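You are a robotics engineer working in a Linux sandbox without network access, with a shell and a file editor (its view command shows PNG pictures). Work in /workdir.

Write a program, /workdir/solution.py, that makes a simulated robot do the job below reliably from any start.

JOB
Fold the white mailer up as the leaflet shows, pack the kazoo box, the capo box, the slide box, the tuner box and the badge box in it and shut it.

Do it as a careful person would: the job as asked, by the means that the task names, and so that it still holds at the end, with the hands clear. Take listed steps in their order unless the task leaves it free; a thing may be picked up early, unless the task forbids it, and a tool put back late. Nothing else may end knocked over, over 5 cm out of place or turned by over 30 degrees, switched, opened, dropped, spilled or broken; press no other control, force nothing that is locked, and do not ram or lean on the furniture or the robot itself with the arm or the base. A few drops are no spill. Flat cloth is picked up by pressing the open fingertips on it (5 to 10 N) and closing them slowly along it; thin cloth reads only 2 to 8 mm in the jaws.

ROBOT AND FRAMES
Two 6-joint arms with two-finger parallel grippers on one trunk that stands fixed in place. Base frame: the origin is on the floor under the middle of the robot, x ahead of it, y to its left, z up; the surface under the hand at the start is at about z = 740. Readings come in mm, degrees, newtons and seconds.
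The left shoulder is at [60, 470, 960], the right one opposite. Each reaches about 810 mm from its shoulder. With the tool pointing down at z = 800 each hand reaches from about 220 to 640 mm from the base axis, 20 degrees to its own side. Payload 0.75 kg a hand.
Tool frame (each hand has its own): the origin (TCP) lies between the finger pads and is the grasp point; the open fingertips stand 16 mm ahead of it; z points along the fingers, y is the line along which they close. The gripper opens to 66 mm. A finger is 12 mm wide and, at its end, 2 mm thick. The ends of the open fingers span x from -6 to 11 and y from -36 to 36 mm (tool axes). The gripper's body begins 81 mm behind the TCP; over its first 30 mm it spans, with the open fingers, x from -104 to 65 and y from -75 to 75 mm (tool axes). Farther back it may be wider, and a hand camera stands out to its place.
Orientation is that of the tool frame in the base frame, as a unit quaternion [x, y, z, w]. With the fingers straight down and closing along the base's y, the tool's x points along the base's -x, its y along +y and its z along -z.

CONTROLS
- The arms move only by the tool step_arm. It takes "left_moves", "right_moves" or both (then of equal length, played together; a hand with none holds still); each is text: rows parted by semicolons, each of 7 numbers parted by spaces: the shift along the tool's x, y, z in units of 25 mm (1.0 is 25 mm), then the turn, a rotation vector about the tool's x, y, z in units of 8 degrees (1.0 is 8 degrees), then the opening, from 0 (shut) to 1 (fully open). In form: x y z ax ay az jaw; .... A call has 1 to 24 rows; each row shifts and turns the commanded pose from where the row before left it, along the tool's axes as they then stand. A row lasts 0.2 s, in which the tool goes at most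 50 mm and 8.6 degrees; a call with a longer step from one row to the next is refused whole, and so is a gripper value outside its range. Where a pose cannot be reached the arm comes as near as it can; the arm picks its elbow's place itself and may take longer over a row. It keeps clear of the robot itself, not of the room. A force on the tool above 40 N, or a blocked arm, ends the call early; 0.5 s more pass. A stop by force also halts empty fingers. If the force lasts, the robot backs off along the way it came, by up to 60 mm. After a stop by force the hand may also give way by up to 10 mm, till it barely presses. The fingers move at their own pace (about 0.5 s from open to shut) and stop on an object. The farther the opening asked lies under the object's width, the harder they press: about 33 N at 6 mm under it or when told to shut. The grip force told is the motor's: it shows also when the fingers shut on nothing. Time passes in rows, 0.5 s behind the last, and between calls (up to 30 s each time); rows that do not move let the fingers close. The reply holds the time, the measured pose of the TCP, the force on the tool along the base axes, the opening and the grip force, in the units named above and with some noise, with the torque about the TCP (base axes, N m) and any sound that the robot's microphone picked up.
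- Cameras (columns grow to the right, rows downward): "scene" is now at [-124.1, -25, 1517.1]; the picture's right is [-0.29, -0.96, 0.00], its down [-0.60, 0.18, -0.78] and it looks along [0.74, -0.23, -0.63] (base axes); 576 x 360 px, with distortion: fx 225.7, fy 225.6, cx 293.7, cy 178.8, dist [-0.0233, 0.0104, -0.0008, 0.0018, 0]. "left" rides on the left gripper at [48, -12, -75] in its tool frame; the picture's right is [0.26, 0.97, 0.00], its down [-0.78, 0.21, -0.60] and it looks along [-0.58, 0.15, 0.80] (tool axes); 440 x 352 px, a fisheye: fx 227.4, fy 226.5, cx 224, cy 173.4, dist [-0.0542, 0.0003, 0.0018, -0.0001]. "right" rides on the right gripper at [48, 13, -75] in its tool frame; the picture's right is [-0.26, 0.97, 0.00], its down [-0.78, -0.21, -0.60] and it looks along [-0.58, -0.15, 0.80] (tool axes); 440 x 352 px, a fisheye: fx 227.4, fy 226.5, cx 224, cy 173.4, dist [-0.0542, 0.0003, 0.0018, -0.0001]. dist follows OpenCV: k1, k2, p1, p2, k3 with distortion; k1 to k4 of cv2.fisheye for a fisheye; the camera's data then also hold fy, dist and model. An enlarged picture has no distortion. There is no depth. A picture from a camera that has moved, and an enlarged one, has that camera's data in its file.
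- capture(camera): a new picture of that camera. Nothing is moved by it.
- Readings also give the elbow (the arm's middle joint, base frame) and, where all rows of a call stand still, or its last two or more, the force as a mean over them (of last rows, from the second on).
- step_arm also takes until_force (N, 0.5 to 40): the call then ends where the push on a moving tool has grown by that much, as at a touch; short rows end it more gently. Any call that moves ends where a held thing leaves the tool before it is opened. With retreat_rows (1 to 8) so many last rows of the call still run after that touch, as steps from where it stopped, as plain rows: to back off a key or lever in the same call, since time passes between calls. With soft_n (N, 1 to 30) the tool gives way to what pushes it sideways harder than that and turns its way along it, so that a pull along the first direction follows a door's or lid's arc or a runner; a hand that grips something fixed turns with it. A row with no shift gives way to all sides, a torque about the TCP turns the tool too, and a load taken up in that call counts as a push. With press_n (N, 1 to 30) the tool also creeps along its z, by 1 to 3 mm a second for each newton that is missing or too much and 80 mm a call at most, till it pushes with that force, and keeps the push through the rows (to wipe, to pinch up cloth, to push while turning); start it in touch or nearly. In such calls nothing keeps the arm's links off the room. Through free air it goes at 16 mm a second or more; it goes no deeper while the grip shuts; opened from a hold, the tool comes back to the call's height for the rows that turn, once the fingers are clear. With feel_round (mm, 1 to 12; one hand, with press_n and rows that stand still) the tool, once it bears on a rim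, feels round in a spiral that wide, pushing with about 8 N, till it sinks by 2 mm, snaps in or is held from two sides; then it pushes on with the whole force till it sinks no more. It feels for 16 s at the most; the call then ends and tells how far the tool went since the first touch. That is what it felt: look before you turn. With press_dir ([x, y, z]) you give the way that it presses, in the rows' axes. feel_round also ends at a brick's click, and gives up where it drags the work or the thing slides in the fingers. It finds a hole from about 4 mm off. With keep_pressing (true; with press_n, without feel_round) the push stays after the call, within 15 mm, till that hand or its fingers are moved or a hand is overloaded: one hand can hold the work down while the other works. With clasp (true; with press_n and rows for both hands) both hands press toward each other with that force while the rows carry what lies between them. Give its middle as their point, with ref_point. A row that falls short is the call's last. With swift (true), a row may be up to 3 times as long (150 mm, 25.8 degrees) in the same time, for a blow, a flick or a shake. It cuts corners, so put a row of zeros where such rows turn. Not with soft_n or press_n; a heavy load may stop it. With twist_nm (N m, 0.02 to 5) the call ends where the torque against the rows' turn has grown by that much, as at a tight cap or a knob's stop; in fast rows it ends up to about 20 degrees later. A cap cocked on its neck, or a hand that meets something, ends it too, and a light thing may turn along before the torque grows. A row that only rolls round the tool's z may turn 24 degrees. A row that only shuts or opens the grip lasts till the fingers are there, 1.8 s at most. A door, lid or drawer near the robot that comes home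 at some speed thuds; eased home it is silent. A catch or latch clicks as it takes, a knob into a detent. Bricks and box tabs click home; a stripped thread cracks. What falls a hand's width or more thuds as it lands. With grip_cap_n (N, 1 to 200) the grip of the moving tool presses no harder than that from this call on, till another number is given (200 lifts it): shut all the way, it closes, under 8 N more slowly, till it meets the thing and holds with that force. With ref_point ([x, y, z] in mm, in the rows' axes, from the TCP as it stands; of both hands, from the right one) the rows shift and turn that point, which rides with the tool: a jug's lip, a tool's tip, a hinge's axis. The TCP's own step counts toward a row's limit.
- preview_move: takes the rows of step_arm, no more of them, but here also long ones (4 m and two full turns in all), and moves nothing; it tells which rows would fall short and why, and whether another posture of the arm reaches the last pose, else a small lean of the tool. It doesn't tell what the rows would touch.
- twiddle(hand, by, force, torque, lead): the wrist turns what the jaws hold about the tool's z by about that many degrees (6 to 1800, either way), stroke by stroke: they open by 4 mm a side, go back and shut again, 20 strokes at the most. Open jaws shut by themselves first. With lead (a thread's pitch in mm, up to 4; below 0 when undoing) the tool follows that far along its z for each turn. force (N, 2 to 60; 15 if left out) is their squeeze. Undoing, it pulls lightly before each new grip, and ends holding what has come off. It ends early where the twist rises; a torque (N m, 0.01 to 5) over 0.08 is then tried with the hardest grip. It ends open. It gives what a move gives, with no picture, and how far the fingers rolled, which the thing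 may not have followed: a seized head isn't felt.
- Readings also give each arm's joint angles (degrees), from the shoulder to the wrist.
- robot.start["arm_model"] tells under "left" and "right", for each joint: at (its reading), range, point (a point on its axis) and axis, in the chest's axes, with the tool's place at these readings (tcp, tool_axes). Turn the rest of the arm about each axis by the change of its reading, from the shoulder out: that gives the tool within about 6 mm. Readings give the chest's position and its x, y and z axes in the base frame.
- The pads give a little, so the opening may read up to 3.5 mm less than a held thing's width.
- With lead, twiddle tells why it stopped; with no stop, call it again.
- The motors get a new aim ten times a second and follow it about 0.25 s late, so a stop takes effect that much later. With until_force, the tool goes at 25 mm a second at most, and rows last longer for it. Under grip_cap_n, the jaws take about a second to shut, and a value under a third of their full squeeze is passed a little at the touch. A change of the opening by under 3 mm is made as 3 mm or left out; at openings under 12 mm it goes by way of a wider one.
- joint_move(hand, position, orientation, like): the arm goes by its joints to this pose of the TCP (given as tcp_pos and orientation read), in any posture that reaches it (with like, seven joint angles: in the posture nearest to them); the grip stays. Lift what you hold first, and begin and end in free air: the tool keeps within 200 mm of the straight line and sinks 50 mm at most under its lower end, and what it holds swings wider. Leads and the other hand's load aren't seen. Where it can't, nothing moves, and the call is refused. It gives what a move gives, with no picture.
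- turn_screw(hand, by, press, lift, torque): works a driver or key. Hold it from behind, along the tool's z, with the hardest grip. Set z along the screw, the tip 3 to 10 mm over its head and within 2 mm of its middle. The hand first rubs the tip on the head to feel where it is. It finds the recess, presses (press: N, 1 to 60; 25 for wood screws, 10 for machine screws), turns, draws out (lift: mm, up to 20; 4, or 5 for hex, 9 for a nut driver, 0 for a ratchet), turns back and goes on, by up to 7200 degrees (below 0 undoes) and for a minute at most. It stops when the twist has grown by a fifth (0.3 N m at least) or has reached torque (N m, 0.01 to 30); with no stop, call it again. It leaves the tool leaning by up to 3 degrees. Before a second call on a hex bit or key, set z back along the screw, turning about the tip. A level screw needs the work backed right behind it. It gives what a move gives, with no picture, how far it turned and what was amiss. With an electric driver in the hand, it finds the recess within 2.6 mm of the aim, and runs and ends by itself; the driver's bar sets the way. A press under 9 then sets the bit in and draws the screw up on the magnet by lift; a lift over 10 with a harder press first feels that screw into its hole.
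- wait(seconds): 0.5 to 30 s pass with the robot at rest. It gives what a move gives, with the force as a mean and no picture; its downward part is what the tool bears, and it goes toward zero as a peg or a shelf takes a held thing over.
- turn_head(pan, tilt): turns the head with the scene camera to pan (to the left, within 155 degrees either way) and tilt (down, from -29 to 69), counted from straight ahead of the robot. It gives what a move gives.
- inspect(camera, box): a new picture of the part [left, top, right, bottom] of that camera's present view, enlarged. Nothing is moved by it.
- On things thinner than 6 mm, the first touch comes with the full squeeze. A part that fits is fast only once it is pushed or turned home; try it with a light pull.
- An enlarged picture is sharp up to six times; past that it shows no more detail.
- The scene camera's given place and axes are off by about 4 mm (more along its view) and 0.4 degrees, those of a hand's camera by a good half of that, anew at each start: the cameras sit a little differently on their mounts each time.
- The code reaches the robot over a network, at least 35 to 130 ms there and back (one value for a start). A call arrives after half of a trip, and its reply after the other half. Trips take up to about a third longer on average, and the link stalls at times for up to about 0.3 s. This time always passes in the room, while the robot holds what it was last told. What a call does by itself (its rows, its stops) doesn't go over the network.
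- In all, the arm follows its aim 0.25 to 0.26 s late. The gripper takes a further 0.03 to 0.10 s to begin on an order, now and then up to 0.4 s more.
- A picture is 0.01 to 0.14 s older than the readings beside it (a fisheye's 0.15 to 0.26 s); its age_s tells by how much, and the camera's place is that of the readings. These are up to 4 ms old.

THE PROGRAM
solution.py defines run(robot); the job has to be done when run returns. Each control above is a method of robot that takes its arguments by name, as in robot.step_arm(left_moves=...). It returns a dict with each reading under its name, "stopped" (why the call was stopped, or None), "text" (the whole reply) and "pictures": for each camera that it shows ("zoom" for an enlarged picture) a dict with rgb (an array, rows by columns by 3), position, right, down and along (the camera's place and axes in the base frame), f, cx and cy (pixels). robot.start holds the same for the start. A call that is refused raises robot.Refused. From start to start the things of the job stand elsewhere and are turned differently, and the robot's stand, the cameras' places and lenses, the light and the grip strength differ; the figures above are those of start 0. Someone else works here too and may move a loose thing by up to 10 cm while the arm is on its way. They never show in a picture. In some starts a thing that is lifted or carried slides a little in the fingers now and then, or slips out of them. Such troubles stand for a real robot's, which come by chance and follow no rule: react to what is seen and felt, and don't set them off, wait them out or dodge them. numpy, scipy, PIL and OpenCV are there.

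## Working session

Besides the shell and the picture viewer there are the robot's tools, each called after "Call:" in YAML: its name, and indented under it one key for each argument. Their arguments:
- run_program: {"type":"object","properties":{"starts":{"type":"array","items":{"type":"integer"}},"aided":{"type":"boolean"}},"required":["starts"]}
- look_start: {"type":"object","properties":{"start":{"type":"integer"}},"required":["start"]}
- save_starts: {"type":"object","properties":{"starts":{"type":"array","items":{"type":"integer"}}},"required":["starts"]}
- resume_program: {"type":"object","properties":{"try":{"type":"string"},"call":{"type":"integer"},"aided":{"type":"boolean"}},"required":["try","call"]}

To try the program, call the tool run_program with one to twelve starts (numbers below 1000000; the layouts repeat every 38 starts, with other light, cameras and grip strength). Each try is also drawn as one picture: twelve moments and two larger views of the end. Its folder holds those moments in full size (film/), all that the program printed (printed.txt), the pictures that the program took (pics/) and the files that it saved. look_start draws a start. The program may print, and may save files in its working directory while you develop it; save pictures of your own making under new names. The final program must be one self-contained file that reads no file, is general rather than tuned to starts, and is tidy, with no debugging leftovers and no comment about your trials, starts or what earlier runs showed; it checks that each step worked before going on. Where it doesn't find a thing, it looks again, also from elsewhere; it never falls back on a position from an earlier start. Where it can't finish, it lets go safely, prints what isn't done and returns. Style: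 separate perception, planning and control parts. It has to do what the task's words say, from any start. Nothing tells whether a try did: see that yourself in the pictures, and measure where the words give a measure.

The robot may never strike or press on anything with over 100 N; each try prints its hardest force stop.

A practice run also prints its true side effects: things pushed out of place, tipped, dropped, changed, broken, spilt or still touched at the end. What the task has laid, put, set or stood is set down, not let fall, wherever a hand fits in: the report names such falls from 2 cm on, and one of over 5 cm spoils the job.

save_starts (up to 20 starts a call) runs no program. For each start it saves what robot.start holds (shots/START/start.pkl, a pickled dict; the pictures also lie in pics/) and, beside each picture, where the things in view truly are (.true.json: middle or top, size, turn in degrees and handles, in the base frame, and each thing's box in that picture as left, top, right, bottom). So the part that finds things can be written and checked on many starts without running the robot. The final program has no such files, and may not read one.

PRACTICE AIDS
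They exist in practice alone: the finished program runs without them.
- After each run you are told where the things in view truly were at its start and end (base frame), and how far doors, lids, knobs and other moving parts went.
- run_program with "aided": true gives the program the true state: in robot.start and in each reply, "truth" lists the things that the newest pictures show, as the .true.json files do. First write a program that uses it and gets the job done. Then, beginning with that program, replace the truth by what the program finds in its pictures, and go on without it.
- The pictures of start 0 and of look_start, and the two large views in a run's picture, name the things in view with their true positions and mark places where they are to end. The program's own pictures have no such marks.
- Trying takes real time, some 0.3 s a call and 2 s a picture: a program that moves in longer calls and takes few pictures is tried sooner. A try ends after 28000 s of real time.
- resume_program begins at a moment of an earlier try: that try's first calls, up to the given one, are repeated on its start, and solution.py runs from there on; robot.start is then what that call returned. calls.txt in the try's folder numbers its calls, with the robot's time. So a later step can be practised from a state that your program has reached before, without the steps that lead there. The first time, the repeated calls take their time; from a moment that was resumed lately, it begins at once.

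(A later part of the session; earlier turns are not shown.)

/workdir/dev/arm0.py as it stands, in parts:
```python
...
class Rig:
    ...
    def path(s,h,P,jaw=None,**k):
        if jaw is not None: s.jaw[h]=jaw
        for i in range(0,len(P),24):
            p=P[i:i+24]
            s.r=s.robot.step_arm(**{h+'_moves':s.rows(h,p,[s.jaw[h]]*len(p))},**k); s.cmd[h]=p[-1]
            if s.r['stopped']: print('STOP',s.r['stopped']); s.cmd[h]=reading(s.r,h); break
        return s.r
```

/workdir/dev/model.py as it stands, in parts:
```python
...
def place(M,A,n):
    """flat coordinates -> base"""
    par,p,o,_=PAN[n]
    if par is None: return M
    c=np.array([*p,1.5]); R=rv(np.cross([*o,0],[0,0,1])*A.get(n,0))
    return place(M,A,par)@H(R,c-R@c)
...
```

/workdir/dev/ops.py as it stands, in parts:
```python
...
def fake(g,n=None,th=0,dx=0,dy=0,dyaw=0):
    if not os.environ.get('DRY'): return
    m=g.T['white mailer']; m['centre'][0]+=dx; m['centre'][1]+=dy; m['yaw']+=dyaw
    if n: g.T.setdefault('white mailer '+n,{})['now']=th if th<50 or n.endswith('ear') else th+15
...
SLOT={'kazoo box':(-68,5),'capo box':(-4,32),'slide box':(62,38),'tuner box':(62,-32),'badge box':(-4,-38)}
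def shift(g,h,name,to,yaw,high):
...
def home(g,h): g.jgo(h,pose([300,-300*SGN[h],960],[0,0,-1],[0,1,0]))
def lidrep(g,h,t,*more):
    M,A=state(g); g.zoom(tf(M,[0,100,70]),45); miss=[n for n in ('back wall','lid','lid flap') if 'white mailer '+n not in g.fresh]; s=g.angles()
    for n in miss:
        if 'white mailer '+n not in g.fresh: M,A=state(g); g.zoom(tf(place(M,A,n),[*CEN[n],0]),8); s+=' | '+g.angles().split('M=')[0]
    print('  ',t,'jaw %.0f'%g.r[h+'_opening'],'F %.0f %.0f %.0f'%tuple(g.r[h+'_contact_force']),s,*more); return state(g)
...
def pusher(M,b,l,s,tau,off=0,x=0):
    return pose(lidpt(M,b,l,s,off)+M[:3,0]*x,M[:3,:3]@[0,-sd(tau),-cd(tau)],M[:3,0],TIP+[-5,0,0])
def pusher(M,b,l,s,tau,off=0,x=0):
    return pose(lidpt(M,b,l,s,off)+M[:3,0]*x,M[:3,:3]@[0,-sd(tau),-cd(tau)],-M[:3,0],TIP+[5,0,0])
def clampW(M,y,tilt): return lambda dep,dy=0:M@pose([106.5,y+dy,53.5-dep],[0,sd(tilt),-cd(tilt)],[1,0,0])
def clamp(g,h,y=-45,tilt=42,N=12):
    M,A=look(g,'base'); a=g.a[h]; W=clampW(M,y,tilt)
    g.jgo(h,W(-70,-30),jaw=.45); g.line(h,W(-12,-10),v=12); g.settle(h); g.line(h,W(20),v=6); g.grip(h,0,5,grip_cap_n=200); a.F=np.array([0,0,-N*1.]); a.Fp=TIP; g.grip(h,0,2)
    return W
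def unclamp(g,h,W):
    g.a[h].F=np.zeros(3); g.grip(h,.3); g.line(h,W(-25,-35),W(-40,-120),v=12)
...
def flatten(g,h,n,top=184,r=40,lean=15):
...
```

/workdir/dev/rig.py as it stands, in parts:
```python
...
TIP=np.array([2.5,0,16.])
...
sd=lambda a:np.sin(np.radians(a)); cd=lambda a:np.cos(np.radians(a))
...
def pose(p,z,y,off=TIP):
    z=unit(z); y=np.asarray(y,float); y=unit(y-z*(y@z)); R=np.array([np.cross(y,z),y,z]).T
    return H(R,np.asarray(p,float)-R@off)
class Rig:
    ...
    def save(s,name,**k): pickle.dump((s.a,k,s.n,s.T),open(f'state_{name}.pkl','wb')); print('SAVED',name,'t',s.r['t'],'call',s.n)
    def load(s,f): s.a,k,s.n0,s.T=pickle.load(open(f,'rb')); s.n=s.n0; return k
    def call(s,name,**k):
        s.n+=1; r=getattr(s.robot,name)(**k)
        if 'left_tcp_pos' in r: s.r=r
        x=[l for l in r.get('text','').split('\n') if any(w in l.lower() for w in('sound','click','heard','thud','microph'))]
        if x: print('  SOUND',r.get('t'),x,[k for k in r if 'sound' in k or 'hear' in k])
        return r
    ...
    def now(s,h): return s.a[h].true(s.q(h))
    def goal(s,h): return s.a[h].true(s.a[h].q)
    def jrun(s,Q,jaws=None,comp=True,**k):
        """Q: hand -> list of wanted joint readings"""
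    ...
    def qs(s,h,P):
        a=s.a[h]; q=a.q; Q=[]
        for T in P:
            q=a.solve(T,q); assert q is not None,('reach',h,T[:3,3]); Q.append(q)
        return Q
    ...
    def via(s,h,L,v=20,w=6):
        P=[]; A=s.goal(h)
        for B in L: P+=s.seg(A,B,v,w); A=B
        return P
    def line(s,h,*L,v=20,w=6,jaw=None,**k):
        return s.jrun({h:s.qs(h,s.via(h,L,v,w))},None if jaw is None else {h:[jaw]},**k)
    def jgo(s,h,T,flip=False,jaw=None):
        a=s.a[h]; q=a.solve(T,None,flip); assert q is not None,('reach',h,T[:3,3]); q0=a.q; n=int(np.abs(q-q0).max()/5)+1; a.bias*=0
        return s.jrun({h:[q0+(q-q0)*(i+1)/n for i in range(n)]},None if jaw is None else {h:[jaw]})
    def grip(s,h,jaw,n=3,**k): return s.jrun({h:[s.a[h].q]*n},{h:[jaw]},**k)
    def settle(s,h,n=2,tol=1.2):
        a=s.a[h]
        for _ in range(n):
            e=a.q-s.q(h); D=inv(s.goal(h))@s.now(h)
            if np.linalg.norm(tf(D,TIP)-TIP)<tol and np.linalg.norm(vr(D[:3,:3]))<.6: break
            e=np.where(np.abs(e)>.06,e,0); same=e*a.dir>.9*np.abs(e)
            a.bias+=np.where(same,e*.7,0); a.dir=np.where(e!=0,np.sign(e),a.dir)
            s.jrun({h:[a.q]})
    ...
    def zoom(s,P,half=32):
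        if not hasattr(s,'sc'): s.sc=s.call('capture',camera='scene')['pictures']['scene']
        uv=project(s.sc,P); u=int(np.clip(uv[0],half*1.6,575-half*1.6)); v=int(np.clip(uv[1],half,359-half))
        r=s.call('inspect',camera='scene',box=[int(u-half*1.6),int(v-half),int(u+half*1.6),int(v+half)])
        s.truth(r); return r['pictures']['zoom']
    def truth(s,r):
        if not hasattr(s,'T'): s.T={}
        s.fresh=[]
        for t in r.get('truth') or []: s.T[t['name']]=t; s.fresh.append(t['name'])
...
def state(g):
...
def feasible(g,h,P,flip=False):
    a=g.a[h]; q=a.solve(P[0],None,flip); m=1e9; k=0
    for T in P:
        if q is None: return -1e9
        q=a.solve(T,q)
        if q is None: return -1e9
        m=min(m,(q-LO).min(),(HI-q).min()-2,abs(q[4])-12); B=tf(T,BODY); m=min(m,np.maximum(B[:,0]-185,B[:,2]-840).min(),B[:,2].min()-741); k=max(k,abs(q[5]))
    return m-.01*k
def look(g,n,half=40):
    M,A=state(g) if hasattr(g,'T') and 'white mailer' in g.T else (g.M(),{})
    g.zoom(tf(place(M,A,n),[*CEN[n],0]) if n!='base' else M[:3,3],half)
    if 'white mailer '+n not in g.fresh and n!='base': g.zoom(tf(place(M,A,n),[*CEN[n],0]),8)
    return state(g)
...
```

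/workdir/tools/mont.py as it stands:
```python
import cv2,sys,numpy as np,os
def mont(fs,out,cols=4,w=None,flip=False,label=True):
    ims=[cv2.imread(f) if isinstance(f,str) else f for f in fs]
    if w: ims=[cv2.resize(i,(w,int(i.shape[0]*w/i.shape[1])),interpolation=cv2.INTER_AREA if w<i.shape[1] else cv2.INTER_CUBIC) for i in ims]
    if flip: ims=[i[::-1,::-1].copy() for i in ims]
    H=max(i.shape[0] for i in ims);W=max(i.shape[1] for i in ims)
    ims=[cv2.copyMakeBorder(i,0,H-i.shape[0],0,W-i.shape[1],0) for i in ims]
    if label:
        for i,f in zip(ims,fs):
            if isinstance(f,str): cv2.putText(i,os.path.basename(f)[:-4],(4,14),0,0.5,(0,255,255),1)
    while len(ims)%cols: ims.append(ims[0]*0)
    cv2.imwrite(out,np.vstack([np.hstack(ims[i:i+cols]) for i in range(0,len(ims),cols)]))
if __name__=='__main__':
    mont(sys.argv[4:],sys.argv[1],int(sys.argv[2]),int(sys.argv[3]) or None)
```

Call:
resume_program:
  try: "runs/051_start24"
  call: 985
  aided: true

```text
start 24: the program ran to its end; ended at 1608 s after 52 calls; force stops 0; side effects: fanbox right side is still touched; picture: runs/052_start24/film.png
truly, at the start (base frame, mm): white mailer middle [394.0, -132.0, 741.0], turned -165.0 degrees; kazoo box middle [549.0, 202.0, 760.0], turned -100.0 degrees; white mailer inside top [395.0, -134.0, 743.0], turned -165.0 degrees; capo box middle [478.0, 219.0, 759.0], turned -107.0 degrees; slide box middle [407.0, 236.0, 761.0], turned -98.0 degrees; tuner box middle [342.0, 297.0, 760.0], turned -106.0 degrees; badge box middle [322.0, 211.0, 758.0], turned -99.0 degrees; white mailer front wall middle [364.0, -18.0, 741.0], turned to -0.0 degrees (shut 90.0, open 0.0); order board middle [434.0, 230.0, 744.0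], turned -103.0 degrees; white mailer wall top middle [357.0, 11.0, 741.0], turned to -0.0 degrees (shut 90.0, open 0.0); white mailer inner wall middle [349.0, 39.0, 741.0], turned to -0.0 degrees (shut 90.0, open 0.0); white mailer right front ear middle [236.0, -52.0, 741.0], turned to -0.0 degrees (shut 90.0, open 0.0); white mailer right side middle [265.0, -166.0, 741.0], turned to 0.0 degrees (shut 90.0, open 0.0); white mailer left front ear middle [493.0, 15.0, 741.0], turned to -0.0 degrees (shut 90.0, open 0.0); white mailer left side middle [523.0, -99.0, 741.0], turned to 0.0 degrees (shut 90.0, open 0.0); white mailer back wall middle [424.0, -247.0, 741.0], turned to -0.0 degrees (shut 90.0, open 0.0)
truly, at the end (base frame, mm): white mailer middle [394.0, -159.0, 741.0], turned -177.0 degrees; kazoo box middle [467.0, -137.0, 754.0], turned 99.0 degrees; white mailer inside top [394.0, -161.0, 743.0], turned -177.0 degrees; capo box middle [401.0, -192.0, 753.0], turned -88.0 degrees; slide box middle [317.0, -162.0, 755.0], turned 80.0 degrees; tuner box middle [331.0, -108.0, 754.0], turned 80.0 degrees; badge box middle [394.0, -124.0, 752.0], turned -87.0 degrees; white mailer right side middle [287.0, -164.0, 768.0], turned to 89.1 degrees (shut 90.0, open 0.0); white mailer inner wall middle [390.0, -74.0, 770.0], turned to 99.5 degrees (shut 90.0, open 0.0); white mailer wall top middle [390.0, -71.0, 795.0], turned to 79.6 degrees (shut 90.0, open 0.0); white mailer front wall middle [390.0, -67.0, 768.0], turned to 89.6 degrees (shut 90.0, open 0.0); white mailer right back ear middle [321.0, -250.0, 768.0], turned to 91.4 degrees (shut 90.0, open 0.0); white mailer right lid wing middle [301.0, -370.0, 830.0], turned to 88.6 degrees (shut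 90.0, open 0.0); white mailer lid flap middle [407.0, -449.0, 874.0], turned to 57.9 degrees (shut 90.0, open 0.0); white mailer back wall middle [399.0, -274.0, 755.0], turned to 29.8 degrees (shut 90.0, open 0.0); white mailer lid middle [404.0, -372.0, 810.0], turned to -0.8 degrees (shut 90.0, open 0.0)
truly, parts that move: white mailer front wall turns from 90 (shut) to 0 (open) degrees: -0 at the start, -0 to 89.6 on the way, 89.6 at the end; white mailer wall top turns from 90 (shut) to 0 (open) degrees: -0 at the start, -0 to 79.6 on the way, 79.6 at the end; white mailer inner wall turns from 90 (shut) to 0 (open) degrees: -0 at the start, -0 to 99.5 on the way, 99.5 at the end; white mailer right front ear turns from 90 (shut) to 0 (open) degrees: -0 at the start, -0 to 89.6 on the way, 89.6 at the end; white mailer right side turns from 90 (shut) to 0 (open) degrees: 0 at the start, 0 to 89.1 on the way, 89.1 at the end; white mailer left front ear turns from 90 (shut) to 0 (open) degrees: -0 at the start, -0 to -0 on the way, -0 at the end; white mailer left side turns from 90 (shut) to 0 (open) degrees: 0 at the start, 0 to 88.7 on the way, 88.6 at the end; white mailer back wall turns from 90 (shut) to 0 (open) degrees: -0 at the start, -0 to 90.5 on the way, 29.8 at the end
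   pin jaw 2 F 1 -2 10 fw=90 iw=100 lbe=75 ls=89 rbe=68 rlw=91 rs=89 wt=80 M=395,-159,741 -177 |   |  
   flat jaw 0 26 F -16 -7 5 lbe=172 M=395,-158,741 -177
   rest jaw 0 26 F -2 -0 -5 lbe=90 M=395,-158,741 -177
   flat jaw 0 26 F 12 -1 -3 rbe=172 M=394,-160,742 -178
   rest jaw 0 26 F -1 0 -6 rbe=91 M=393,-161,741 -178
SAVED 0 t 1574.4 call 1017
o 1
   20 jaw 2 F -1 -2 -9 bw=17 l=7 rlw=89 M=393,-160,741 -178
   45 jaw 2 F -6 -6 -3 bw=44 l=9 lf=81 rlw=90 M=393,-160,741 -178
   70 jaw 3 F -10 -12 7 bw=80 l=-4 lf=56 rlw=93 M=394,-159,741 -177
   85 jaw 3 F -11 -15 8 bw=90 l=4 lf=28 M=394,-159,741 -177
   back jaw 3 F 9 6 -2 bw=46 lf=58 rlw=89 M=394,-159,741 -177
   off jaw 26 F -1 1 -6 bw=30 l=-1 M=394,-159,741 -177
SAVED 1 t 1607.9 call 1037
```

```bash
cd /workdir && cat >> dev/ops.py <<'E'
def flappt(M,b,l,f,r,off=0): return tf(place(M,{'back wall':b,'lid':l,'lid flap':f},'lid flap'),[0,317.6+r,-off])
def tucker(M,b,l,f,r,off=0,tau=55,x=30):
    return pose(flappt(M,b,l,f,r,off)+M[:3,0]*x,M[:3,:3]@[0,sd(tau),-cd(tau)],M[:3,0],TIP+[3,0,0])
def sweep(g,h='right'):
    M,A=look(g,'lid'); b,l=A['back wall'],A['lid']
    g.jgo(h,H(None,[0,0,60])@pusher(M,b,l,260,70,20),jaw=0.); g.line(h,pusher(M,b,l,215,70,30),pusher(M,b,l,145,70,15),v=12); g.settle(h)
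    for P in ([(b+5,l+2,145,70),(50,8,145,66)],[(62,13,140,62),(76,18,110,60)],[(88,22,60,55),(91,35,50,40)],[(92,50,50,25)],[(92,66,55,15)]):
        g.line(h,*[pusher(M,*p) for p in P],v=8,w=4); lidrep(g,h,P[-1])
E
cat > solution.py <<'E'
import sys; sys.path.insert(0,'/workdir/dev')
from ops import *
def run(robot):
    g=Rig(robot); g.load('/workdir/runs/052_start24/state_1.pkl'); L='left'; R=h='right'
    M,A=state(g); unclamp(g,L,clampW(M,-35,42)); g.line(L,M@pose([60,-220,130],[0,sd(55),-cd(55)],[1,0,0]),jaw=0.)
    g.line(R,H(None,[0,0,80])@g.goal(R))
    sweep(g); g.save('0')
E
python3 tools/dry.py 24 runs/052_start24/state_1.pkl; ls runs/052_start24/pics | head -3
```

```text
dry ok 12 calls 124 rows
1072_zoom.json
1072_zoom.png
1074_scene.json
```

Call:
resume_program:
  try: "runs/052_start24"
  call: 1037
  aided: true

```text
start 24: the program ran to its end; ended at 1642 s after 21 calls; force stops 0; side effects: fanbox lid is still touched; picture: runs/053_start24/film.png
truly, at the start (base frame, mm): white mailer middle [394.0, -132.0, 741.0], turned -165.0 degrees; kazoo box middle [549.0, 202.0, 760.0], turned -100.0 degrees; white mailer inside top [395.0, -134.0, 743.0], turned -165.0 degrees; capo box middle [478.0, 219.0, 759.0], turned -107.0 degrees; slide box middle [407.0, 236.0, 761.0], turned -98.0 degrees; tuner box middle [342.0, 297.0, 760.0], turned -106.0 degrees; badge box middle [322.0, 211.0, 758.0], turned -99.0 degrees; white mailer front wall middle [364.0, -18.0, 741.0], turned to -0.0 degrees (shut 90.0, open 0.0); order board middle [434.0, 230.0, 744.0], turned -103.0 degrees; white mailer wall top middle [357.0, 11.0, 741.0], turned to -0.0 degrees (shut 90.0, open 0.0); white mailer inner wall middle [349.0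, 39.0, 741.0], turned to -0.0 degrees (shut 90.0, open 0.0); white mailer right front ear middle [236.0, -52.0, 741.0], turned to -0.0 degrees (shut 90.0, open 0.0); white mailer right side middle [265.0, -166.0, 741.0], turned to 0.0 degrees (shut 90.0, open 0.0); white mailer left front ear middle [493.0, 15.0, 741.0], turned to -0.0 degrees (shut 90.0, open 0.0); white mailer left side middle [523.0, -99.0, 741.0], turned to 0.0 degrees (shut 90.0, open 0.0); white mailer back wall middle [424.0, -247.0, 741.0], turned to -0.0 degrees (shut 90.0, open 0.0)
truly, at the end (base frame, mm): white mailer middle [395.0, -111.0, 741.0], turned -175.0 degrees; kazoo box middle [466.0, -87.0, 754.0], turned 102.0 degrees; white mailer inside top [395.0, -113.0, 743.0], turned -175.0 degrees; capo box middle [403.0, -144.0, 753.0], turned -85.0 degrees; slide box middle [318.0, -119.0, 755.0], turned 83.0 degrees; tuner box middle [329.0, -64.0, 754.0], turned 83.0 degrees; badge box middle [393.0, -78.0, 752.0], turned -84.0 degrees; white mailer lid middle [401.0, -183.0, 879.0], turned to 12.5 degrees (shut 90.0, open 0.0); white mailer back wall middle [403.0, -202.0, 768.0], turned to 90.5 degrees (shut 90.0, open 0.0); white mailer right back ear middle [325.0, -206.0, 768.0], turned to 91.2 degrees (shut 90.0, open 0.0); white mailer left back ear middle [480.0, -192.0, 769.0], turned to 90.1 degrees (shut 90.0, open 0.0); white mailer right lid wing middle [297.0, -171.0, 878.0], turned to 88.6 degrees (shut 90.0, open 0.0); white mailer left lid wing middle [501.0, -153.0, 878.0], turned to 89.7 degrees (shut 90.0, open 0.0); white mailer wall top middle [387.0, -23.0, 795.0], turned to 79.9 degrees (shut 90.0, open 0.0); white mailer lid flap middle [398.0, -143.0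, 970.0], turned to 58.4 degrees (shut 90.0, open 0.0); white mailer right front ear middle [310.0, -30.0, 768.0], turned to 89.6 degrees (shut 90.0, open 0.0)
truly, parts that move: white mailer front wall turns from 90 (shut) to 0 (open) degrees: -0 at the start, -0 to 89.6 on the way, 89.6 at the end; white mailer wall top turns from 90 (shut) to 0 (open) degrees: -0 at the start, -0 to 79.9 on the way, 79.9 at the end; white mailer inner wall turns from 90 (shut) to 0 (open) degrees: -0 at the start, -0 to 99.5 on the way, 99.2 at the end; white mailer right front ear turns from 90 (shut) to 0 (open) degrees: -0 at the start, -0 to 89.6 on the way, 89.6 at the end; white mailer right side turns from 90 (shut) to 0 (open) degrees: 0 at the start, 0 to 89.1 on the way, 89.1 at the end; white mailer left front ear turns from 90 (shut) to 0 (open) degrees: -0 at the start, -0 to -0 on the way, -0 at the end; white mailer left side turns from 90 (shut) to 0 (open) degrees: 0 at the start, 0 to 88.7 on the way, 88.6 at the end; white mailer back wall turns from 90 (shut) to 0 (open) degrees: -0 at the start, -0 to 90.5 on the way, 90.5 at the end
   (50, 8, 145, 66) jaw 0 F 8 -4 -5 bw=55 fw=90 iw=99 llw=90 l=2 lf=58 rfe=90 rlw=89 wt=80 M=396,-157,741 -179
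   (76, 18, 110, 60) jaw 0 F 4 -1 2 bw=84 l=5 M=396,-157,741 -179
   (91, 35, 50, 40) jaw 0 F -1 -2 -5 bw=80 M=395,-115,741 -175
   (92, 50, 50, 25) jaw 0 F -7 -5 1 bw=87 l=6 M=395,-113,741 -175
   (92, 66, 55, 15) jaw 0 F -8 -6 2 bw=90 l=12 M=395,-111,741 -175
SAVED 0 t 1642.3 call 1058
```

```bash
cd /workdir && ls runs/052_start24/pics/*.png | head -4; ls runs/053_start24/pics/*.png
```

```text
runs/052_start24/pics/1072_zoom.png
runs/052_start24/pics/1074_scene.png
runs/052_start24/pics/1075_zoom.png
runs/052_start24/pics/1076_zoom.png
runs/053_start24/pics/1126_zoom.png
runs/053_start24/pics/1132_scene.png
runs/053_start24/pics/1133_zoom.png
runs/053_start24/pics/1140_zoom.png
runs/053_start24/pics/1142_zoom.png
runs/053_start24/pics/1144_zoom.png
runs/053_start24/pics/1146_zoom.png
runs/053_start24/pics/1148_zoom.png
```

```bash
cd /workdir && python3 tools/mont.py view/a.png 2 560 runs/052_start24/pics/1072_zoom.png runs/053_start24/pics/1133_zoom.png runs/053_start24/pics/1140_zoom.png runs/053_start24/pics/1148_zoom.png
```

```text
(no output)
```

View /workdir/view/a.png

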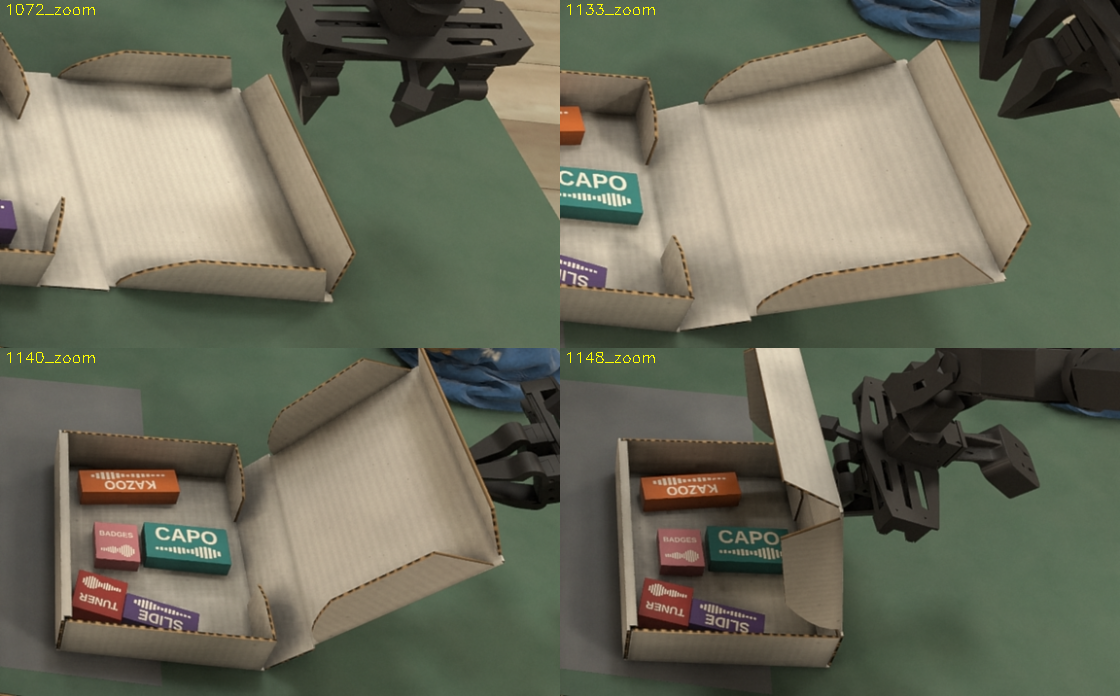

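```bash
cd /workdir && cat >> dev/ops.py <<'E'
def stopW(M,x=30,tau=55): return lambda y,z:pose(tf(M,[x,y,z]),M[:3,:3]@[0,sd(tau),-cd(tau)],M[:3,0],TIP+[3,0,0])
E
cat > solution.py <<'E'
import sys; sys.path.insert(0,'/workdir/dev')
from ops import *
def run(robot):
    g=Rig(robot); g.load('/workdir/runs/053_start24/state_0.pkl'); L='left'; R=h='right'
    M,A=state(g); S=stopW(M,0,48); g.line(R,pusher(M,90,12,50,55,4),v=6,w=4)
    g.line(L,S(-130,60),S(-105,30),v=10); g.settle(L); g.line(L,S(-94,30),v=4)
    for P in ([(91,25,50,48),(91,38,50,38)],[(92,52,50,25)],[(92,66,50,15)]):
        g.line(h,*[pusher(M,*p) for p in P],v=5,w=4); M,A=lidrep(g,h,P[-1])
    g.save('0'); e=180-A['back wall']-A['lid']; f=A['lid flap']; l=A['lid']; b=A['back wall']
    g.line(L,S(-150,50),tucker(M,b,l,f,30,30),v=10); g.settle(L)
    g.line(L,*[tucker(M,b,l,x,30) for x in np.linspace(f,105,6)],v=5); lidrep(g,L,'flap'); g.save('1')
    for l2 in (72,78):
        P=g.via(R,[pusher(M,92,l2,50,10)],2); Q=g.via(L,[tucker(M,90,l2,103,30-(l2-66)*.8)],3)
        g.jrun({R:g.qs(R,P),L:g.qs(L,Q)}); lidrep(g,h,l2)
    g.save('2')
    g.line(L,S(-140,90),v=10); lidrep(g,h,'left off')
    g.line(R,pusher(M,91,92,50,5),v=3); lidrep(g,h,'down'); g.save('3')
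E
python3 tools/dry.py 24 runs/053_start24/state_0.pkl
```

```text
dry ok 15 calls 222 rows
```

Call:
resume_program:
  try: "runs/053_start24"
  call: 1058
  aided: true

```text
start 24: the program ran to its end; ended at 1673 s after 25 calls; force stops 0; side effects: fanbox lid is still touched; picture: runs/054_start24/film.png
truly, at the start (base frame, mm): white mailer middle [394.0, -132.0, 741.0], turned -165.0 degrees; kazoo box middle [549.0, 202.0, 760.0], turned -100.0 degrees; white mailer inside top [395.0, -134.0, 743.0], turned -165.0 degrees; capo box middle [478.0, 219.0, 759.0], turned -107.0 degrees; slide box middle [407.0, 236.0, 761.0], turned -98.0 degrees; tuner box middle [342.0, 297.0, 760.0], turned -106.0 degrees; badge box middle [322.0, 211.0, 758.0], turned -99.0 degrees; white mailer front wall middle [364.0, -18.0, 741.0], turned to -0.0 degrees (shut 90.0, open 0.0); order board middle [434.0, 230.0, 744.0], turned -103.0 degrees; white mailer wall top middle [357.0, 11.0, 741.0], turned to -0.0 degrees (shut 90.0, open 0.0); white mailer inner wall middle [349.0, 39.0, 741.0], turned to -0.0 degrees (shut 90.0, open 0.0); white mailer right front ear middle [236.0, -52.0, 741.0], turned to -0.0 degrees (shut 90.0, open 0.0); white mailer right side middle [265.0, -166.0, 741.0], turned to 0.0 degrees (shut 90.0, open 0.0); white mailer left front ear middle [493.0, 15.0, 741.0], turned to -0.0 degrees (shut 90.0, open 0.0); white mailer left side middle [523.0, -99.0, 741.0], turned to 0.0 degrees (shut 90.0, open 0.0); white mailer back wall middle [424.0, -247.0, 741.0], turned to -0.0 degrees (shut 90.0, open 0.0)
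truly, at the end (base frame, mm): white mailer middle [398.0, -107.0, 741.0], turned -174.0 degrees; kazoo box middle [468.0, -82.0, 754.0], turned 103.0 degrees; white mailer inside top [398.0, -109.0, 743.0], turned -174.0 degrees; capo box middle [407.0, -141.0, 753.0], turned -84.0 degrees; slide box middle [321.0, -117.0, 755.0], turned 84.0 degrees; tuner box middle [331.0, -61.0, 754.0], turned 84.0 degrees; badge box middle [395.0, -74.0, 752.0], turned -83.0 degrees; white mailer lid middle [398.0, -114.0, 813.0], turned to 77.7 degrees (shut 90.0, open 0.0); white mailer back wall middle [408.0, -198.0, 768.0], turned to 90.2 degrees (shut 90.0, open 0.0); white mailer lid flap middle [388.0, -20.0, 811.0], turned to 76.1 degrees (shut 90.0, open 0.0); white mailer wall top middle [388.0, -19.0, 795.0], turned to 79.9 degrees (shut 90.0, open 0.0); white mailer front wall middle [387.0, -16.0, 768.0], turned to 89.5 degrees (shut 90.0, open 0.0); white mailer inner wall middle [388.0, -23.0, 770.0], turned to 99.2 degrees (shut 90.0, open 0.0); white mailer left back ear middle [485.0, -186.0, 769.0], turned to 90.1 degrees (shut 90.0, open 0.0); white mailer right back ear middle [330.0, -203.0, 769.0], turned to 91.1 degrees (shut 90.0, open 0.0); white mailer left lid wing middle [499.0, -95.0, 793.0], turned to 89.7 degrees (shut 90.0, open 0.0)
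truly, parts that move: white mailer front wall turns from 90 (shut) to 0 (open) degrees: -0 at the start, -0 to 89.6 on the way, 89.5 at the end; white mailer wall top turns from 90 (shut) to 0 (open) degrees: -0 at the start, -0 to 79.9 on the way, 79.9 at the end; white mailer inner wall turns from 90 (shut) to 0 (open) degrees: -0 at the start, -0 to 99.5 on the way, 99.2 at the end; white mailer right front ear turns from 90 (shut) to 0 (open) degrees: -0 at the start, -0 to 89.6 on the way, 89.6 at the end; white mailer right side turns from 90 (shut) to 0 (open) degrees: 0 at the start, 0 to 89.1 on the way, 89 at the end; white mailer left front ear turns from 90 (shut) to 0 (open) degrees: -0 at the start, -0 to -0 on the way, -0 at the end; white mailer left side turns from 90 (shut) to 0 (open) degrees: 0 at the start, 0 to 88.7 on the way, 88.7 at the end; white mailer back wall turns from 90 (shut) to 0 (open) degrees: -0 at the start, -0 to 90.5 on the way, 90.2 at the end
   (91, 38, 50, 38) jaw 0 F -1 -4 -3 bw=90 fw=90 iw=99 lbe=90 llw=90 l=29 rbe=91 rfe=90 wt=80 M=395,-110,741 -175 |  
   (92, 52, 50, 25) jaw 0 F -7 -8 2 l=44 M=396,-110,741 -174 |  
   (92, 66, 50, 15) jaw 0 F -8 -8 3 l=57 M=396,-110,741 -174
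SAVED 0 t 1656.3 call 1072
   flap jaw 0 F -4 9 3 lf=108 M=397,-109,741 -174
SAVED 1 t 1663.8 call 1075
   72 jaw 0 F -4 -4 2 l=62 lf=86 M=397,-109,741 -174
   78 jaw 0 F -8 -5 5 l=66 lf=78 M=398,-107,741 -174
SAVED 2 t 1668.8 call 1079
   left off jaw 0 F -5 -5 4 l=67 lf=76 M=398,-107,741 -174
   down jaw 0 F -7 -6 2 l=78 M=398,-107,741 -174
SAVED 3 t 1672.4 call 1083
```

```bash
cd /workdir && cat > solution.py <<'E'
import sys; sys.path.insert(0,'/workdir/dev')
from ops import *
def run(robot):
    g=Rig(robot); g.load('/workdir/runs/054_start24/state_0.pkl'); L='left'; R=h='right'
    M,A=state(g); S=stopW(M,0,48); print(tf(inv(M)@g.now(R),TIP),tf(inv(M)@g.goal(R),TIP))
    g.line(R,pusher(M,91,66,70,10),pusher(M,91,68,100,10),v=5); M,A=lidrep(g,h,'s100'); print(tf(inv(M)@g.now(R),TIP),tf(inv(M)@g.goal(R),TIP))
    dl=68-A['lid']; g.line(R,pusher(M,91,68+dl,100,10),v=5); M,A=lidrep(g,h,'s100')
    f=A['lid flap']; l=A['lid']; b=A['back wall']
    g.line(L,S(-150,50),tucker(M,b,l,f,30,30),v=10); g.settle(L)
    g.line(L,*[tucker(M,b,l,x,30) for x in np.linspace(f,105,6)],v=5); lidrep(g,L,'flap'); g.save('1')
    for l2 in (74,80):
        P=g.via(R,[pusher(M,91,l2+dl,100,10)],2); Q=g.via(L,[tucker(M,90,l2,103,30-(l2-66)*.8)],3)
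        g.jrun({R:g.qs(R,P),L:g.qs(L,Q)}); lidrep(g,h,l2)
    g.save('2')
    g.line(L,S(-140,90),v=10); lidrep(g,h,'left off')
    g.line(R,pusher(M,91,92+dl,100,5),v=3); lidrep(g,h,'down'); g.save('3')
    g.line(R,pusher(M,91,90,100,5,60),v=3); lidrep(g,h,'up'); g.call('wait',seconds=10); lidrep(g,h,'later')
E
python3 tools/dry.py 24 runs/054_start24/state_0.pkl
```

```text
dry ok 10 calls 133 rows
```

Call:
resume_program:
  try: "runs/054_start24"
  call: 1072
  aided: true

```text
start 24: the program ran to its end; ended at 1692 s after 21 calls; force stops 0; side effects: none; picture: runs/055_start24/film.png
truly, at the start (base frame, mm): white mailer middle [394.0, -132.0, 741.0], turned -165.0 degrees; kazoo box middle [549.0, 202.0, 760.0], turned -100.0 degrees; white mailer inside top [395.0, -134.0, 743.0], turned -165.0 degrees; capo box middle [478.0, 219.0, 759.0], turned -107.0 degrees; slide box middle [407.0, 236.0, 761.0], turned -98.0 degrees; tuner box middle [342.0, 297.0, 760.0], turned -106.0 degrees; badge box middle [322.0, 211.0, 758.0], turned -99.0 degrees; white mailer front wall middle [364.0, -18.0, 741.0], turned to -0.0 degrees (shut 90.0, open 0.0); order board middle [434.0, 230.0, 744.0], turned -103.0 degrees; white mailer wall top middle [357.0, 11.0, 741.0], turned to -0.0 degrees (shut 90.0, open 0.0); white mailer inner wall middle [349.0, 39.0, 741.0], turned to -0.0 degrees (shut 90.0, open 0.0); white mailer right front ear middle [236.0, -52.0, 741.0], turned to -0.0 degrees (shut 90.0, open 0.0); white mailer right side middle [265.0, -166.0, 741.0], turned to 0.0 degrees (shut 90.0, open 0.0); white mailer left front ear middle [493.0, 15.0, 741.0], turned to -0.0 degrees (shut 90.0, open 0.0); white mailer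 left side middle [523.0, -99.0, 741.0], turned to 0.0 degrees (shut 90.0, open 0.0); white mailer back wall middle [424.0, -247.0, 741.0], turned to -0.0 degrees (shut 90.0, open 0.0)
truly, at the end (base frame, mm): white mailer middle [398.0, -110.0, 741.0], turned -174.0 degrees; kazoo box middle [468.0, -85.0, 754.0], turned 103.0 degrees; white mailer inside top [398.0, -112.0, 743.0], turned -174.0 degrees; capo box middle [406.0, -144.0, 753.0], turned -84.0 degrees; slide box middle [321.0, -119.0, 755.0], turned 83.0 degrees; tuner box middle [331.0, -64.0, 754.0], turned 83.0 degrees; badge box middle [395.0, -76.0, 752.0], turned -83.0 degrees; white mailer lid middle [399.0, -119.0, 807.0], turned to 84.6 degrees (shut 90.0, open 0.0); white mailer wall top middle [388.0, -22.0, 795.0], turned to 79.9 degrees (shut 90.0, open 0.0); white mailer lid flap middle [389.0, -32.0, 798.0], turned to 91.8 degrees (shut 90.0, open 0.0); white mailer front wall middle [388.0, -19.0, 768.0], turned to 89.5 degrees (shut 90.0, open 0.0); white mailer inner wall middle [389.0, -26.0, 770.0], turned to 99.2 degrees (shut 90.0, open 0.0); white mailer right front ear middle [311.0, -31.0, 769.0], turned to 89.6 degrees (shut 90.0, open 0.0); white mailer left lid wing middle [499.0, -102.0, 787.0], turned to 89.6 degrees (shut 90.0, open 0.0); white mailer right lid wing middle [296.0, -124.0, 787.0], turned to 88.6 degrees (shut 90.0, open 0.0); white mailer back wall middle [408.0, -203.0, 768.0], turned to 87.0 degrees (shut 90.0, open 0.0)
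truly, parts that move: white mailer front wall turns from 90 (shut) to 0 (open) degrees: -0 at the start, -0 to 89.6 on the way, 89.5 at the end; white mailer wall top turns from 90 (shut) to 0 (open) degrees: -0 at the start, -0 to 79.9 on the way, 79.9 at the end; white mailer inner wall turns from 90 (shut) to 0 (open) degrees: -0 at the start, -0 to 99.2 on the way, 99.2 at the end; white mailer right front ear turns from 90 (shut) to 0 (open) degrees: -0 at the start, -0 to 89.6 on the way, 89.6 at the end; white mailer right side turns from 90 (shut) to 0 (open) degrees: 0 at the start, 0 to 0 on the way, 0 at the end; white mailer left front ear turns from 90 (shut) to 0 (open) degrees: -0 at the start, -0 to -0 on the way, -0 at the end; white mailer left side turns from 90 (shut) to 0 (open) degrees: 0 at the start, 0 to 88.7 on the way, 88.7 at the end; white mailer back wall turns from 90 (shut) to 0 (open) degrees: -0 at the start, -0 to 90.5 on the way, 87 at the end
[-6.4 49.5 82.2] [ 0.1 48.8 73.3]
   s100 jaw 0 F -8 -8 0 bw=90 fw=90 iw=99 llw=90 l=64 lf=59 rfe=90 rlw=89 wt=80 M=397,-110,741 -174
[-6.2  3.4 98.5] [ 1.   2.7 90.9]
   s100 jaw 0 F -7 -7 2 l=68 M=397,-111,741 -174
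   flap jaw 0 F -6 9 4 bw=88 l=71 lf=99 M=397,-111,741 -174
SAVED 1 t 1668.1 call 1081
   74 jaw 0 F 2 1 5 bw=86 l=77 lf=95 M=397,-111,741 -174
   80 jaw 0 F 2 1 6 l=82 lf=92 M=397,-111,741 -174
SAVED 2 t 1671.8 call 1085
   left off jaw 0 F 1 2 5  M=397,-111,741 -174
   down jaw 0 F -12 -11 14 bw=90 l=84 lf=94 M=397,-111,741 -174
SAVED 3 t 1676.1 call 1089
   up jaw 0 F -1 -1 -6 bw=87 lf=92 M=398,-110,741 -174
   later jaw 0 F 3 2 -3  M=398,-110,741 -174
```

```bash
cd /workdir && cat >> dev/ops.py <<'E'
def liftlid(g,h='right',top=100):
    M,A=look(g,'lid flap'); n='lid flap'; f=A[n]
    def W(o,b,dep=18):
        l=max(b-90,0); P=place(M,{'back wall':b-l,'lid':l,n:f-16*min(b/70,1)},n)
        up=place(M,{'back wall':b},'back wall')[:3,1]*min(b/20,1)*2
        return H(None,up)@P@pose([0,363.5-dep,1.5],[0,-1,0],[0,0,o])
    o=max((1,-1),key=lambda o:feasible(g,h,[W(o,0,-60)]+[W(o,b) for b in range(0,top+1,10)])); print('o',o)
    g.jgo(h,W(o,0,-60),jaw=.45); g.line(h,W(o,0),v=8); g.settle(h); g.grip(h,0,5,grip_cap_n=15); b0=0
    for b in (45,80,top):
        g.jrun({h:g.qs(h,[W(o,x) for x in np.arange(b0+2.5,b+.1,2.5)])}); b0=b; lidrep(g,h,b)
    g.jrun({h:g.qs(h,[W(o,x) for x in np.arange(top-3,32,-3)])}); g.grip(h,.4); g.line(h,W(o,33,-50),v=10); fake(g,'back wall',30); lidrep(g,h,'off')
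def close(g):
    L,R='left','right'; h=R; M,A=look(g,'lid'); b,l=A['back wall'],A['lid']; S=stopW(M,20,48)
    g.jgo(L,S(-150,110),jaw=0.); g.line(L,S(-108,30),v=10); g.settle(L); g.line(L,S(-95,30),v=4)
    g.jgo(h,H(None,[0,0,90])@pusher(M,b,l,260,70,20),jaw=0.); g.line(h,pusher(M,b,l,215,70,30),pusher(M,b,l,145,70,15),v=12); g.settle(h)
    for P in ([(b+5,l+2,145,70),(50,4,145,66),(62,6,140,62),(80,8,120,60)],[(88,14,70,58),(91,28,60,45)],[(92,50,60,25)],[(91,62,80,12),(91,68,100,10)]):
        g.line(h,*[pusher(M,*p) for p in P],v=8,w=4); g.settle(h,1); lidrep(g,h,P[-1],tf(inv(M)@g.now(R),TIP)-tf(inv(M)@g.goal(R),TIP))
    g.save('c0'); M,A=state(g); f=A['lid flap']; l=A['lid']; b=A['back wall']; dl=68-l
    g.line(L,S(-150,50),tucker(M,b,l,f,30,30),v=10); g.settle(L)
    g.line(L,*[tucker(M,b,l,x,30) for x in np.linspace(f,105,6)],v=5); lidrep(g,L,'flap')
    for l2 in (74,80):
        P=g.via(R,[pusher(M,91,l2+dl,100,10)],2); Q=g.via(L,[tucker(M,90,l2,103,30-(l2-66)*.8)],3)
        g.jrun({R:g.qs(R,P),L:g.qs(L,Q)}); lidrep(g,h,l2)
    g.line(L,S(-140,90),v=10); g.save('c1')
    g.line(R,pusher(M,91,94+dl,100,5),v=3); lidrep(g,h,'down')
    g.line(R,pusher(M,91,90,100,5,60),v=3); lidrep(g,h,'up'); g.call('wait',seconds=20); lidrep(g,h,'later')
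E
cat > solution.py <<'E'
import sys; sys.path.insert(0,'/workdir/dev')
from ops import *
def run(robot):
    g=Rig(robot); g.load('/workdir/runs/048_start24/state_2.pkl'); L='left'; R=h='right'
    home(g,R); WL=clamp(g,L,y=-35)
    flatten(g,R,'left back ear'); flatten(g,R,'right back ear'); g.save('0')
    liftlid(g); unclamp(g,L,WL)
    home(g,R); home(g,L); g.truth(g.call('capture',camera='scene')); g.zoom([430,230,750]); g.save('1')
    for n,s in SLOT.items():
        shift(g,L,n,np.array([370,10,740.]),0,50); home(g,L)
        M,A=look(g,'base'); shift(g,R,n,tf(M,[*s,3]),g.T['white mailer']['yaw']+90,75); home(g,R)
    g.save('2'); close(g)
E
python3 tools/dry.py 24 runs/048_start24/state_2.pkl
```

```text
0) jaw 0 F 0 0 -0  M=400,-169,741 -178 [-1.6 -1.3 11.6]
   (91, 28, 60, 45) jaw 0 F 0 0 -0  M=400,-169,741 -178 [-8.5 -2.3 16.3]
   (92, 50, 60, 25) jaw 0 F 0 0 -0  M=400,-169,741 -178 [-5.5 -2.9  4.1]
   (91, 68, 100, 10) jaw 0 F 0 0 -0  M=400,-169,741 -178 [-3.2 -3.5  5. ]
SAVED c0 t 0.0 call 984

  File "/workdir/solution.py", line 12, in run
  File "/workdir/dev/ops.py", line 278, in close
  File "/workdir/dev/rig.py", line 98, in line
  File "/workdir/dev/rig.py", line 88, in qs
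AssertionError: ('reach', 'left', array([ 377. , -209.4,  836.7]))
```

Call:
resume_program:
  try: "runs/048_start24"
  call: 789
  aided: true

```text
start 24: the program ran to its end; ended at 1665 s after 271 calls; force stops 0; side effects: fanbox lid is still touched; picture: runs/056_start24/film.png
truly, at the start (base frame, mm): white mailer middle [394.0, -132.0, 741.0], turned -165.0 degrees; kazoo box middle [549.0, 202.0, 760.0], turned -100.0 degrees; white mailer inside top [395.0, -134.0, 743.0], turned -165.0 degrees; capo box middle [478.0, 219.0, 759.0], turned -107.0 degrees; slide box middle [407.0, 236.0, 761.0], turned -98.0 degrees; tuner box middle [342.0, 297.0, 760.0], turned -106.0 degrees; badge box middle [322.0, 211.0, 758.0], turned -99.0 degrees; white mailer front wall middle [364.0, -18.0, 741.0], turned to -0.0 degrees (shut 90.0, open 0.0); order board middle [434.0, 230.0, 744.0], turned -103.0 degrees; white mailer wall top middle [357.0, 11.0, 741.0], turned to -0.0 degrees (shut 90.0, open 0.0); white mailer inner wall middle [349.0, 39.0, 741.0], turned to -0.0 degrees (shut 90.0, open 0.0); white mailer right front ear middle [236.0, -52.0, 741.0], turned to -0.0 degrees (shut 90.0, open 0.0); white mailer right side middle [265.0, -166.0, 741.0], turned to 0.0 degrees (shut 90.0, open 0.0); white mailer left front ear middle [493.0, 15.0, 741.0], turned to -0.0 degrees (shut 90.0, open 0.0); white mailer left side middle [523.0, -99.0, 741.0], turned to 0.0 degrees (shut 90.0, open 0.0); white mailer back wall middle [424.0, -247.0, 741.0], turned to -0.0 degrees (shut 90.0, open 0.0)
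truly, at the end (base frame, mm): white mailer middle [403.0, -166.0, 741.0], turned -179.0 degrees; kazoo box middle [468.0, -171.0, 754.0], turned 92.0 degrees; white mailer inside top [403.0, -168.0, 743.0], turned -179.0 degrees; capo box middle [408.0, -200.0, 753.0], turned -88.0 degrees; slide box middle [343.0, -207.0, 755.0], turned 92.0 degrees; tuner box middle [341.0, -139.0, 754.0], turned 91.0 degrees; badge box middle [404.0, -126.0, 752.0], turned -90.0 degrees; white mailer lid middle [404.0, -189.0, 838.0], turned to 65.7 degrees (shut 90.0, open 0.0); white mailer lid flap middle [401.0, -92.0, 880.0], turned to 35.0 degrees (shut 90.0, open 0.0); white mailer wall top middle [401.0, -78.0, 795.0], turned to 79.9 degrees (shut 90.0, open 0.0); white mailer front wall middle [401.0, -74.0, 768.0], turned to 89.6 degrees (shut 90.0, open 0.0); white mailer inner wall middle [401.0, -82.0, 770.0], turned to 99.2 degrees (shut 90.0, open 0.0); white mailer right lid wing middle [301.0, -178.0, 822.0], turned to 90.3 degrees (shut 90.0, open 0.0); white mailer right front ear middle [323.0, -80.0, 768.0], turned to 89.6 degrees (shut 90.0, open 0.0); white mailer left lid wing middle [505.0, -172.0, 822.0], turned to 89.7 degrees (shut 90.0, open 0.0); white mailer back wall middle [406.0, -261.0, 768.0], turned to 84.0 degrees (shut 90.0, open 0.0)
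truly, parts that move: white mailer front wall turns from 90 (shut) to 0 (open) degrees: -0 at the start, -0 to 89.8 on the way, 89.6 at the end; white mailer wall top turns from 90 (shut) to 0 (open) degrees: -0 at the start, -0 to 79.9 on the way, 79.9 at the end; white mailer inner wall turns from 90 (shut) to 0 (open) degrees: -0 at the start, -0 to 99.5 on the way, 99.2 at the end; white mailer right front ear turns from 90 (shut) to 0 (open) degrees: -0 at the start, -0 to 89.9 on the way, 89.6 at the end; white mailer right side turns from 90 (shut) to 0 (open) degrees: 0 at the start, 0 to 89.4 on the way, 89.1 at the end; white mailer left front ear turns from 90 (shut) to 0 (open) degrees: -0 at the start, -0 to -0 on the way, -0 at the end; white mailer left side turns from 90 (shut) to 0 (open) degrees: 0 at the start, 0 to 88.7 on the way, 88.7 at the end; white mailer back wall turns from 90 (shut) to 0 (open) degrees: -0 at the start, -0 to 90.5 on the way, 84 at the end
   flat jaw 0 25 F -15 -7 4 fw=90 iw=100 lbe=172 llw=90 ls=89 rbe=68 rs=89 wt=80 M=400,-168,741 -177
   rest jaw 0 25 F -2 -0 -6 lbe=90 M=400,-167,741 -177
   flat jaw 0 26 F 13 1 -5 rbe=172 M=398,-171,742 -178
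   rest jaw 0 26 F -2 0 -6 rbe=91 M=398,-171,741 -178
SAVED 0 t 1248.5 call 816
o 1
   45 jaw 2 F -0 1 -9 l=11 lf=46 M=398,-172,742 -179 | bw=36 
   80 jaw 2 F -9 -8 -7 l=10 lf=41 M=399,-171,743 -178 tilt 1 | bw=72 
   100 jaw 2 F -9 -14 -5 lf=44 M=399,-170,742 -177 | bw=90 
   off jaw 26 F 0 2 -7 bw=30 l=-0 lf=51 M=398,-171,741 -178
SAVED 1 t 1292.0 call 843
left kazoo box 27.0 [4. 1.] 0.0 0
right kazoo box 27.0 [-4.  -1.1] 0.0 0
left capo box 39.4 [3. 5.] -1.0 0
right capo box 39.4 [-0.1 -2. ] 0.0 0
left slide box 25.5 [5. 4.] 0.0 0
right slide box 25.5 [-0.1 -0.9] 0.0 0
left tuner box 39.4 [6. 4.] 0.0 0
right tuner box 39.1 [-2.9 -2.9] 0.0 0
left badge box 41.2 [0. 4.] 0.0 0
right badge box 41.2 [-2.9  1. ] -1.0 0
SAVED 2 t 1586.5 call 1018
   (80, 8, 120, 60) jaw 0 F -8 -0 1 l=5 M=399,-168,741 -180 | bw=81  [ 0.5  0.9 -0.7]
   (91, 28, 60, 45) jaw 0 F -6 -6 2 bw=90 l=24 M=399,-166,741 -180 |   [-0.3  2.4 -0.8]
   (92, 50, 60, 25) jaw 0 F -7 -6 2 l=50 M=399,-166,741 -179 |   [-0.4  0.7 -1.1]
   (91, 68, 100, 10) jaw 0 F -8 -7 1 l=67 M=399,-166,741 -179 [ 0.3  0.3 -0.5]
SAVED c0 t 1621.3 call 1044
   flap jaw 0 F -5 11 3 bw=86 l=72 lf=88 M=399,-166,741 -179
   74 jaw 0 F -7 -8 6 l=79 lf=81 M=399,-167,741 -179
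   80 jaw 0 F -6 -12 22  M=402,-167,741 -178
SAVED c1 t 1636.5 call 1054
   down jaw 0 F -12 -12 17 bw=90 l=88 lf=12 M=403,-166,741 -179
   up jaw 0 F -2 -2 -6 bw=84 l=67 lf=35 M=403,-166,741 -179
   later jaw 0 F 0 1 -3 l=66 M=403,-166,741 -179
```

```bash
cd /workdir && cat >> dev/ops.py <<'E'
def tuck2(g):
    L,R='left','right'; h=R; M,A=look(g,'lid'); S=stopW(M,20,48)
    def T(l,s,d,tau=52): return pose(tf(place(M,{'back wall':89,'lid':l},'lid'),[20,144.6+s,1.5+d]),M[:3,:3]@[0,sd(tau),-cd(tau)],M[:3,0])
    g.line(L,S(-150,50),T(68,225,28),v=10); g.settle(L)
    g.line(L,T(68,180,28),v=4); g.settle(L,1); lidrep(g,L,'flap');  g.line(L,T(68,163,27),v=4); g.settle(L,1); lidrep(g,L,'flap')
    for l2,s,d in ((75,165,24),(81,169,17)):
        P=g.via(R,[pusher(M,91,l2,100,10)],2); Q=g.via(L,[T(l2,s,d)],3)
        g.jrun({R:g.qs(R,P),L:g.qs(L,Q)}); lidrep(g,h,l2)
    g.line(L,S(-140,100),v=10); lidrep(g,h,'left off'); g.save('c1')
    g.line(R,pusher(M,91,90,100,5),pusher(M,91,90,100,5,-8),v=3); lidrep(g,h,'down')
    g.line(R,pusher(M,91,90,100,5,60),v=3); lidrep(g,h,'up'); g.call('wait',seconds=20); lidrep(g,h,'later')
E
cat > solution.py <<'E'
import sys; sys.path.insert(0,'/workdir/dev')
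from ops import *
def run(robot):
    g=Rig(robot); g.load('/workdir/runs/056_start24/state_c0.pkl'); tuck2(g); home(g,'right'); lidrep(g,'right','end')
E
python3 tools/dry.py 24 runs/056_start24/state_c0.pkl
```

```text
dry ok 9 calls 117 rows
```

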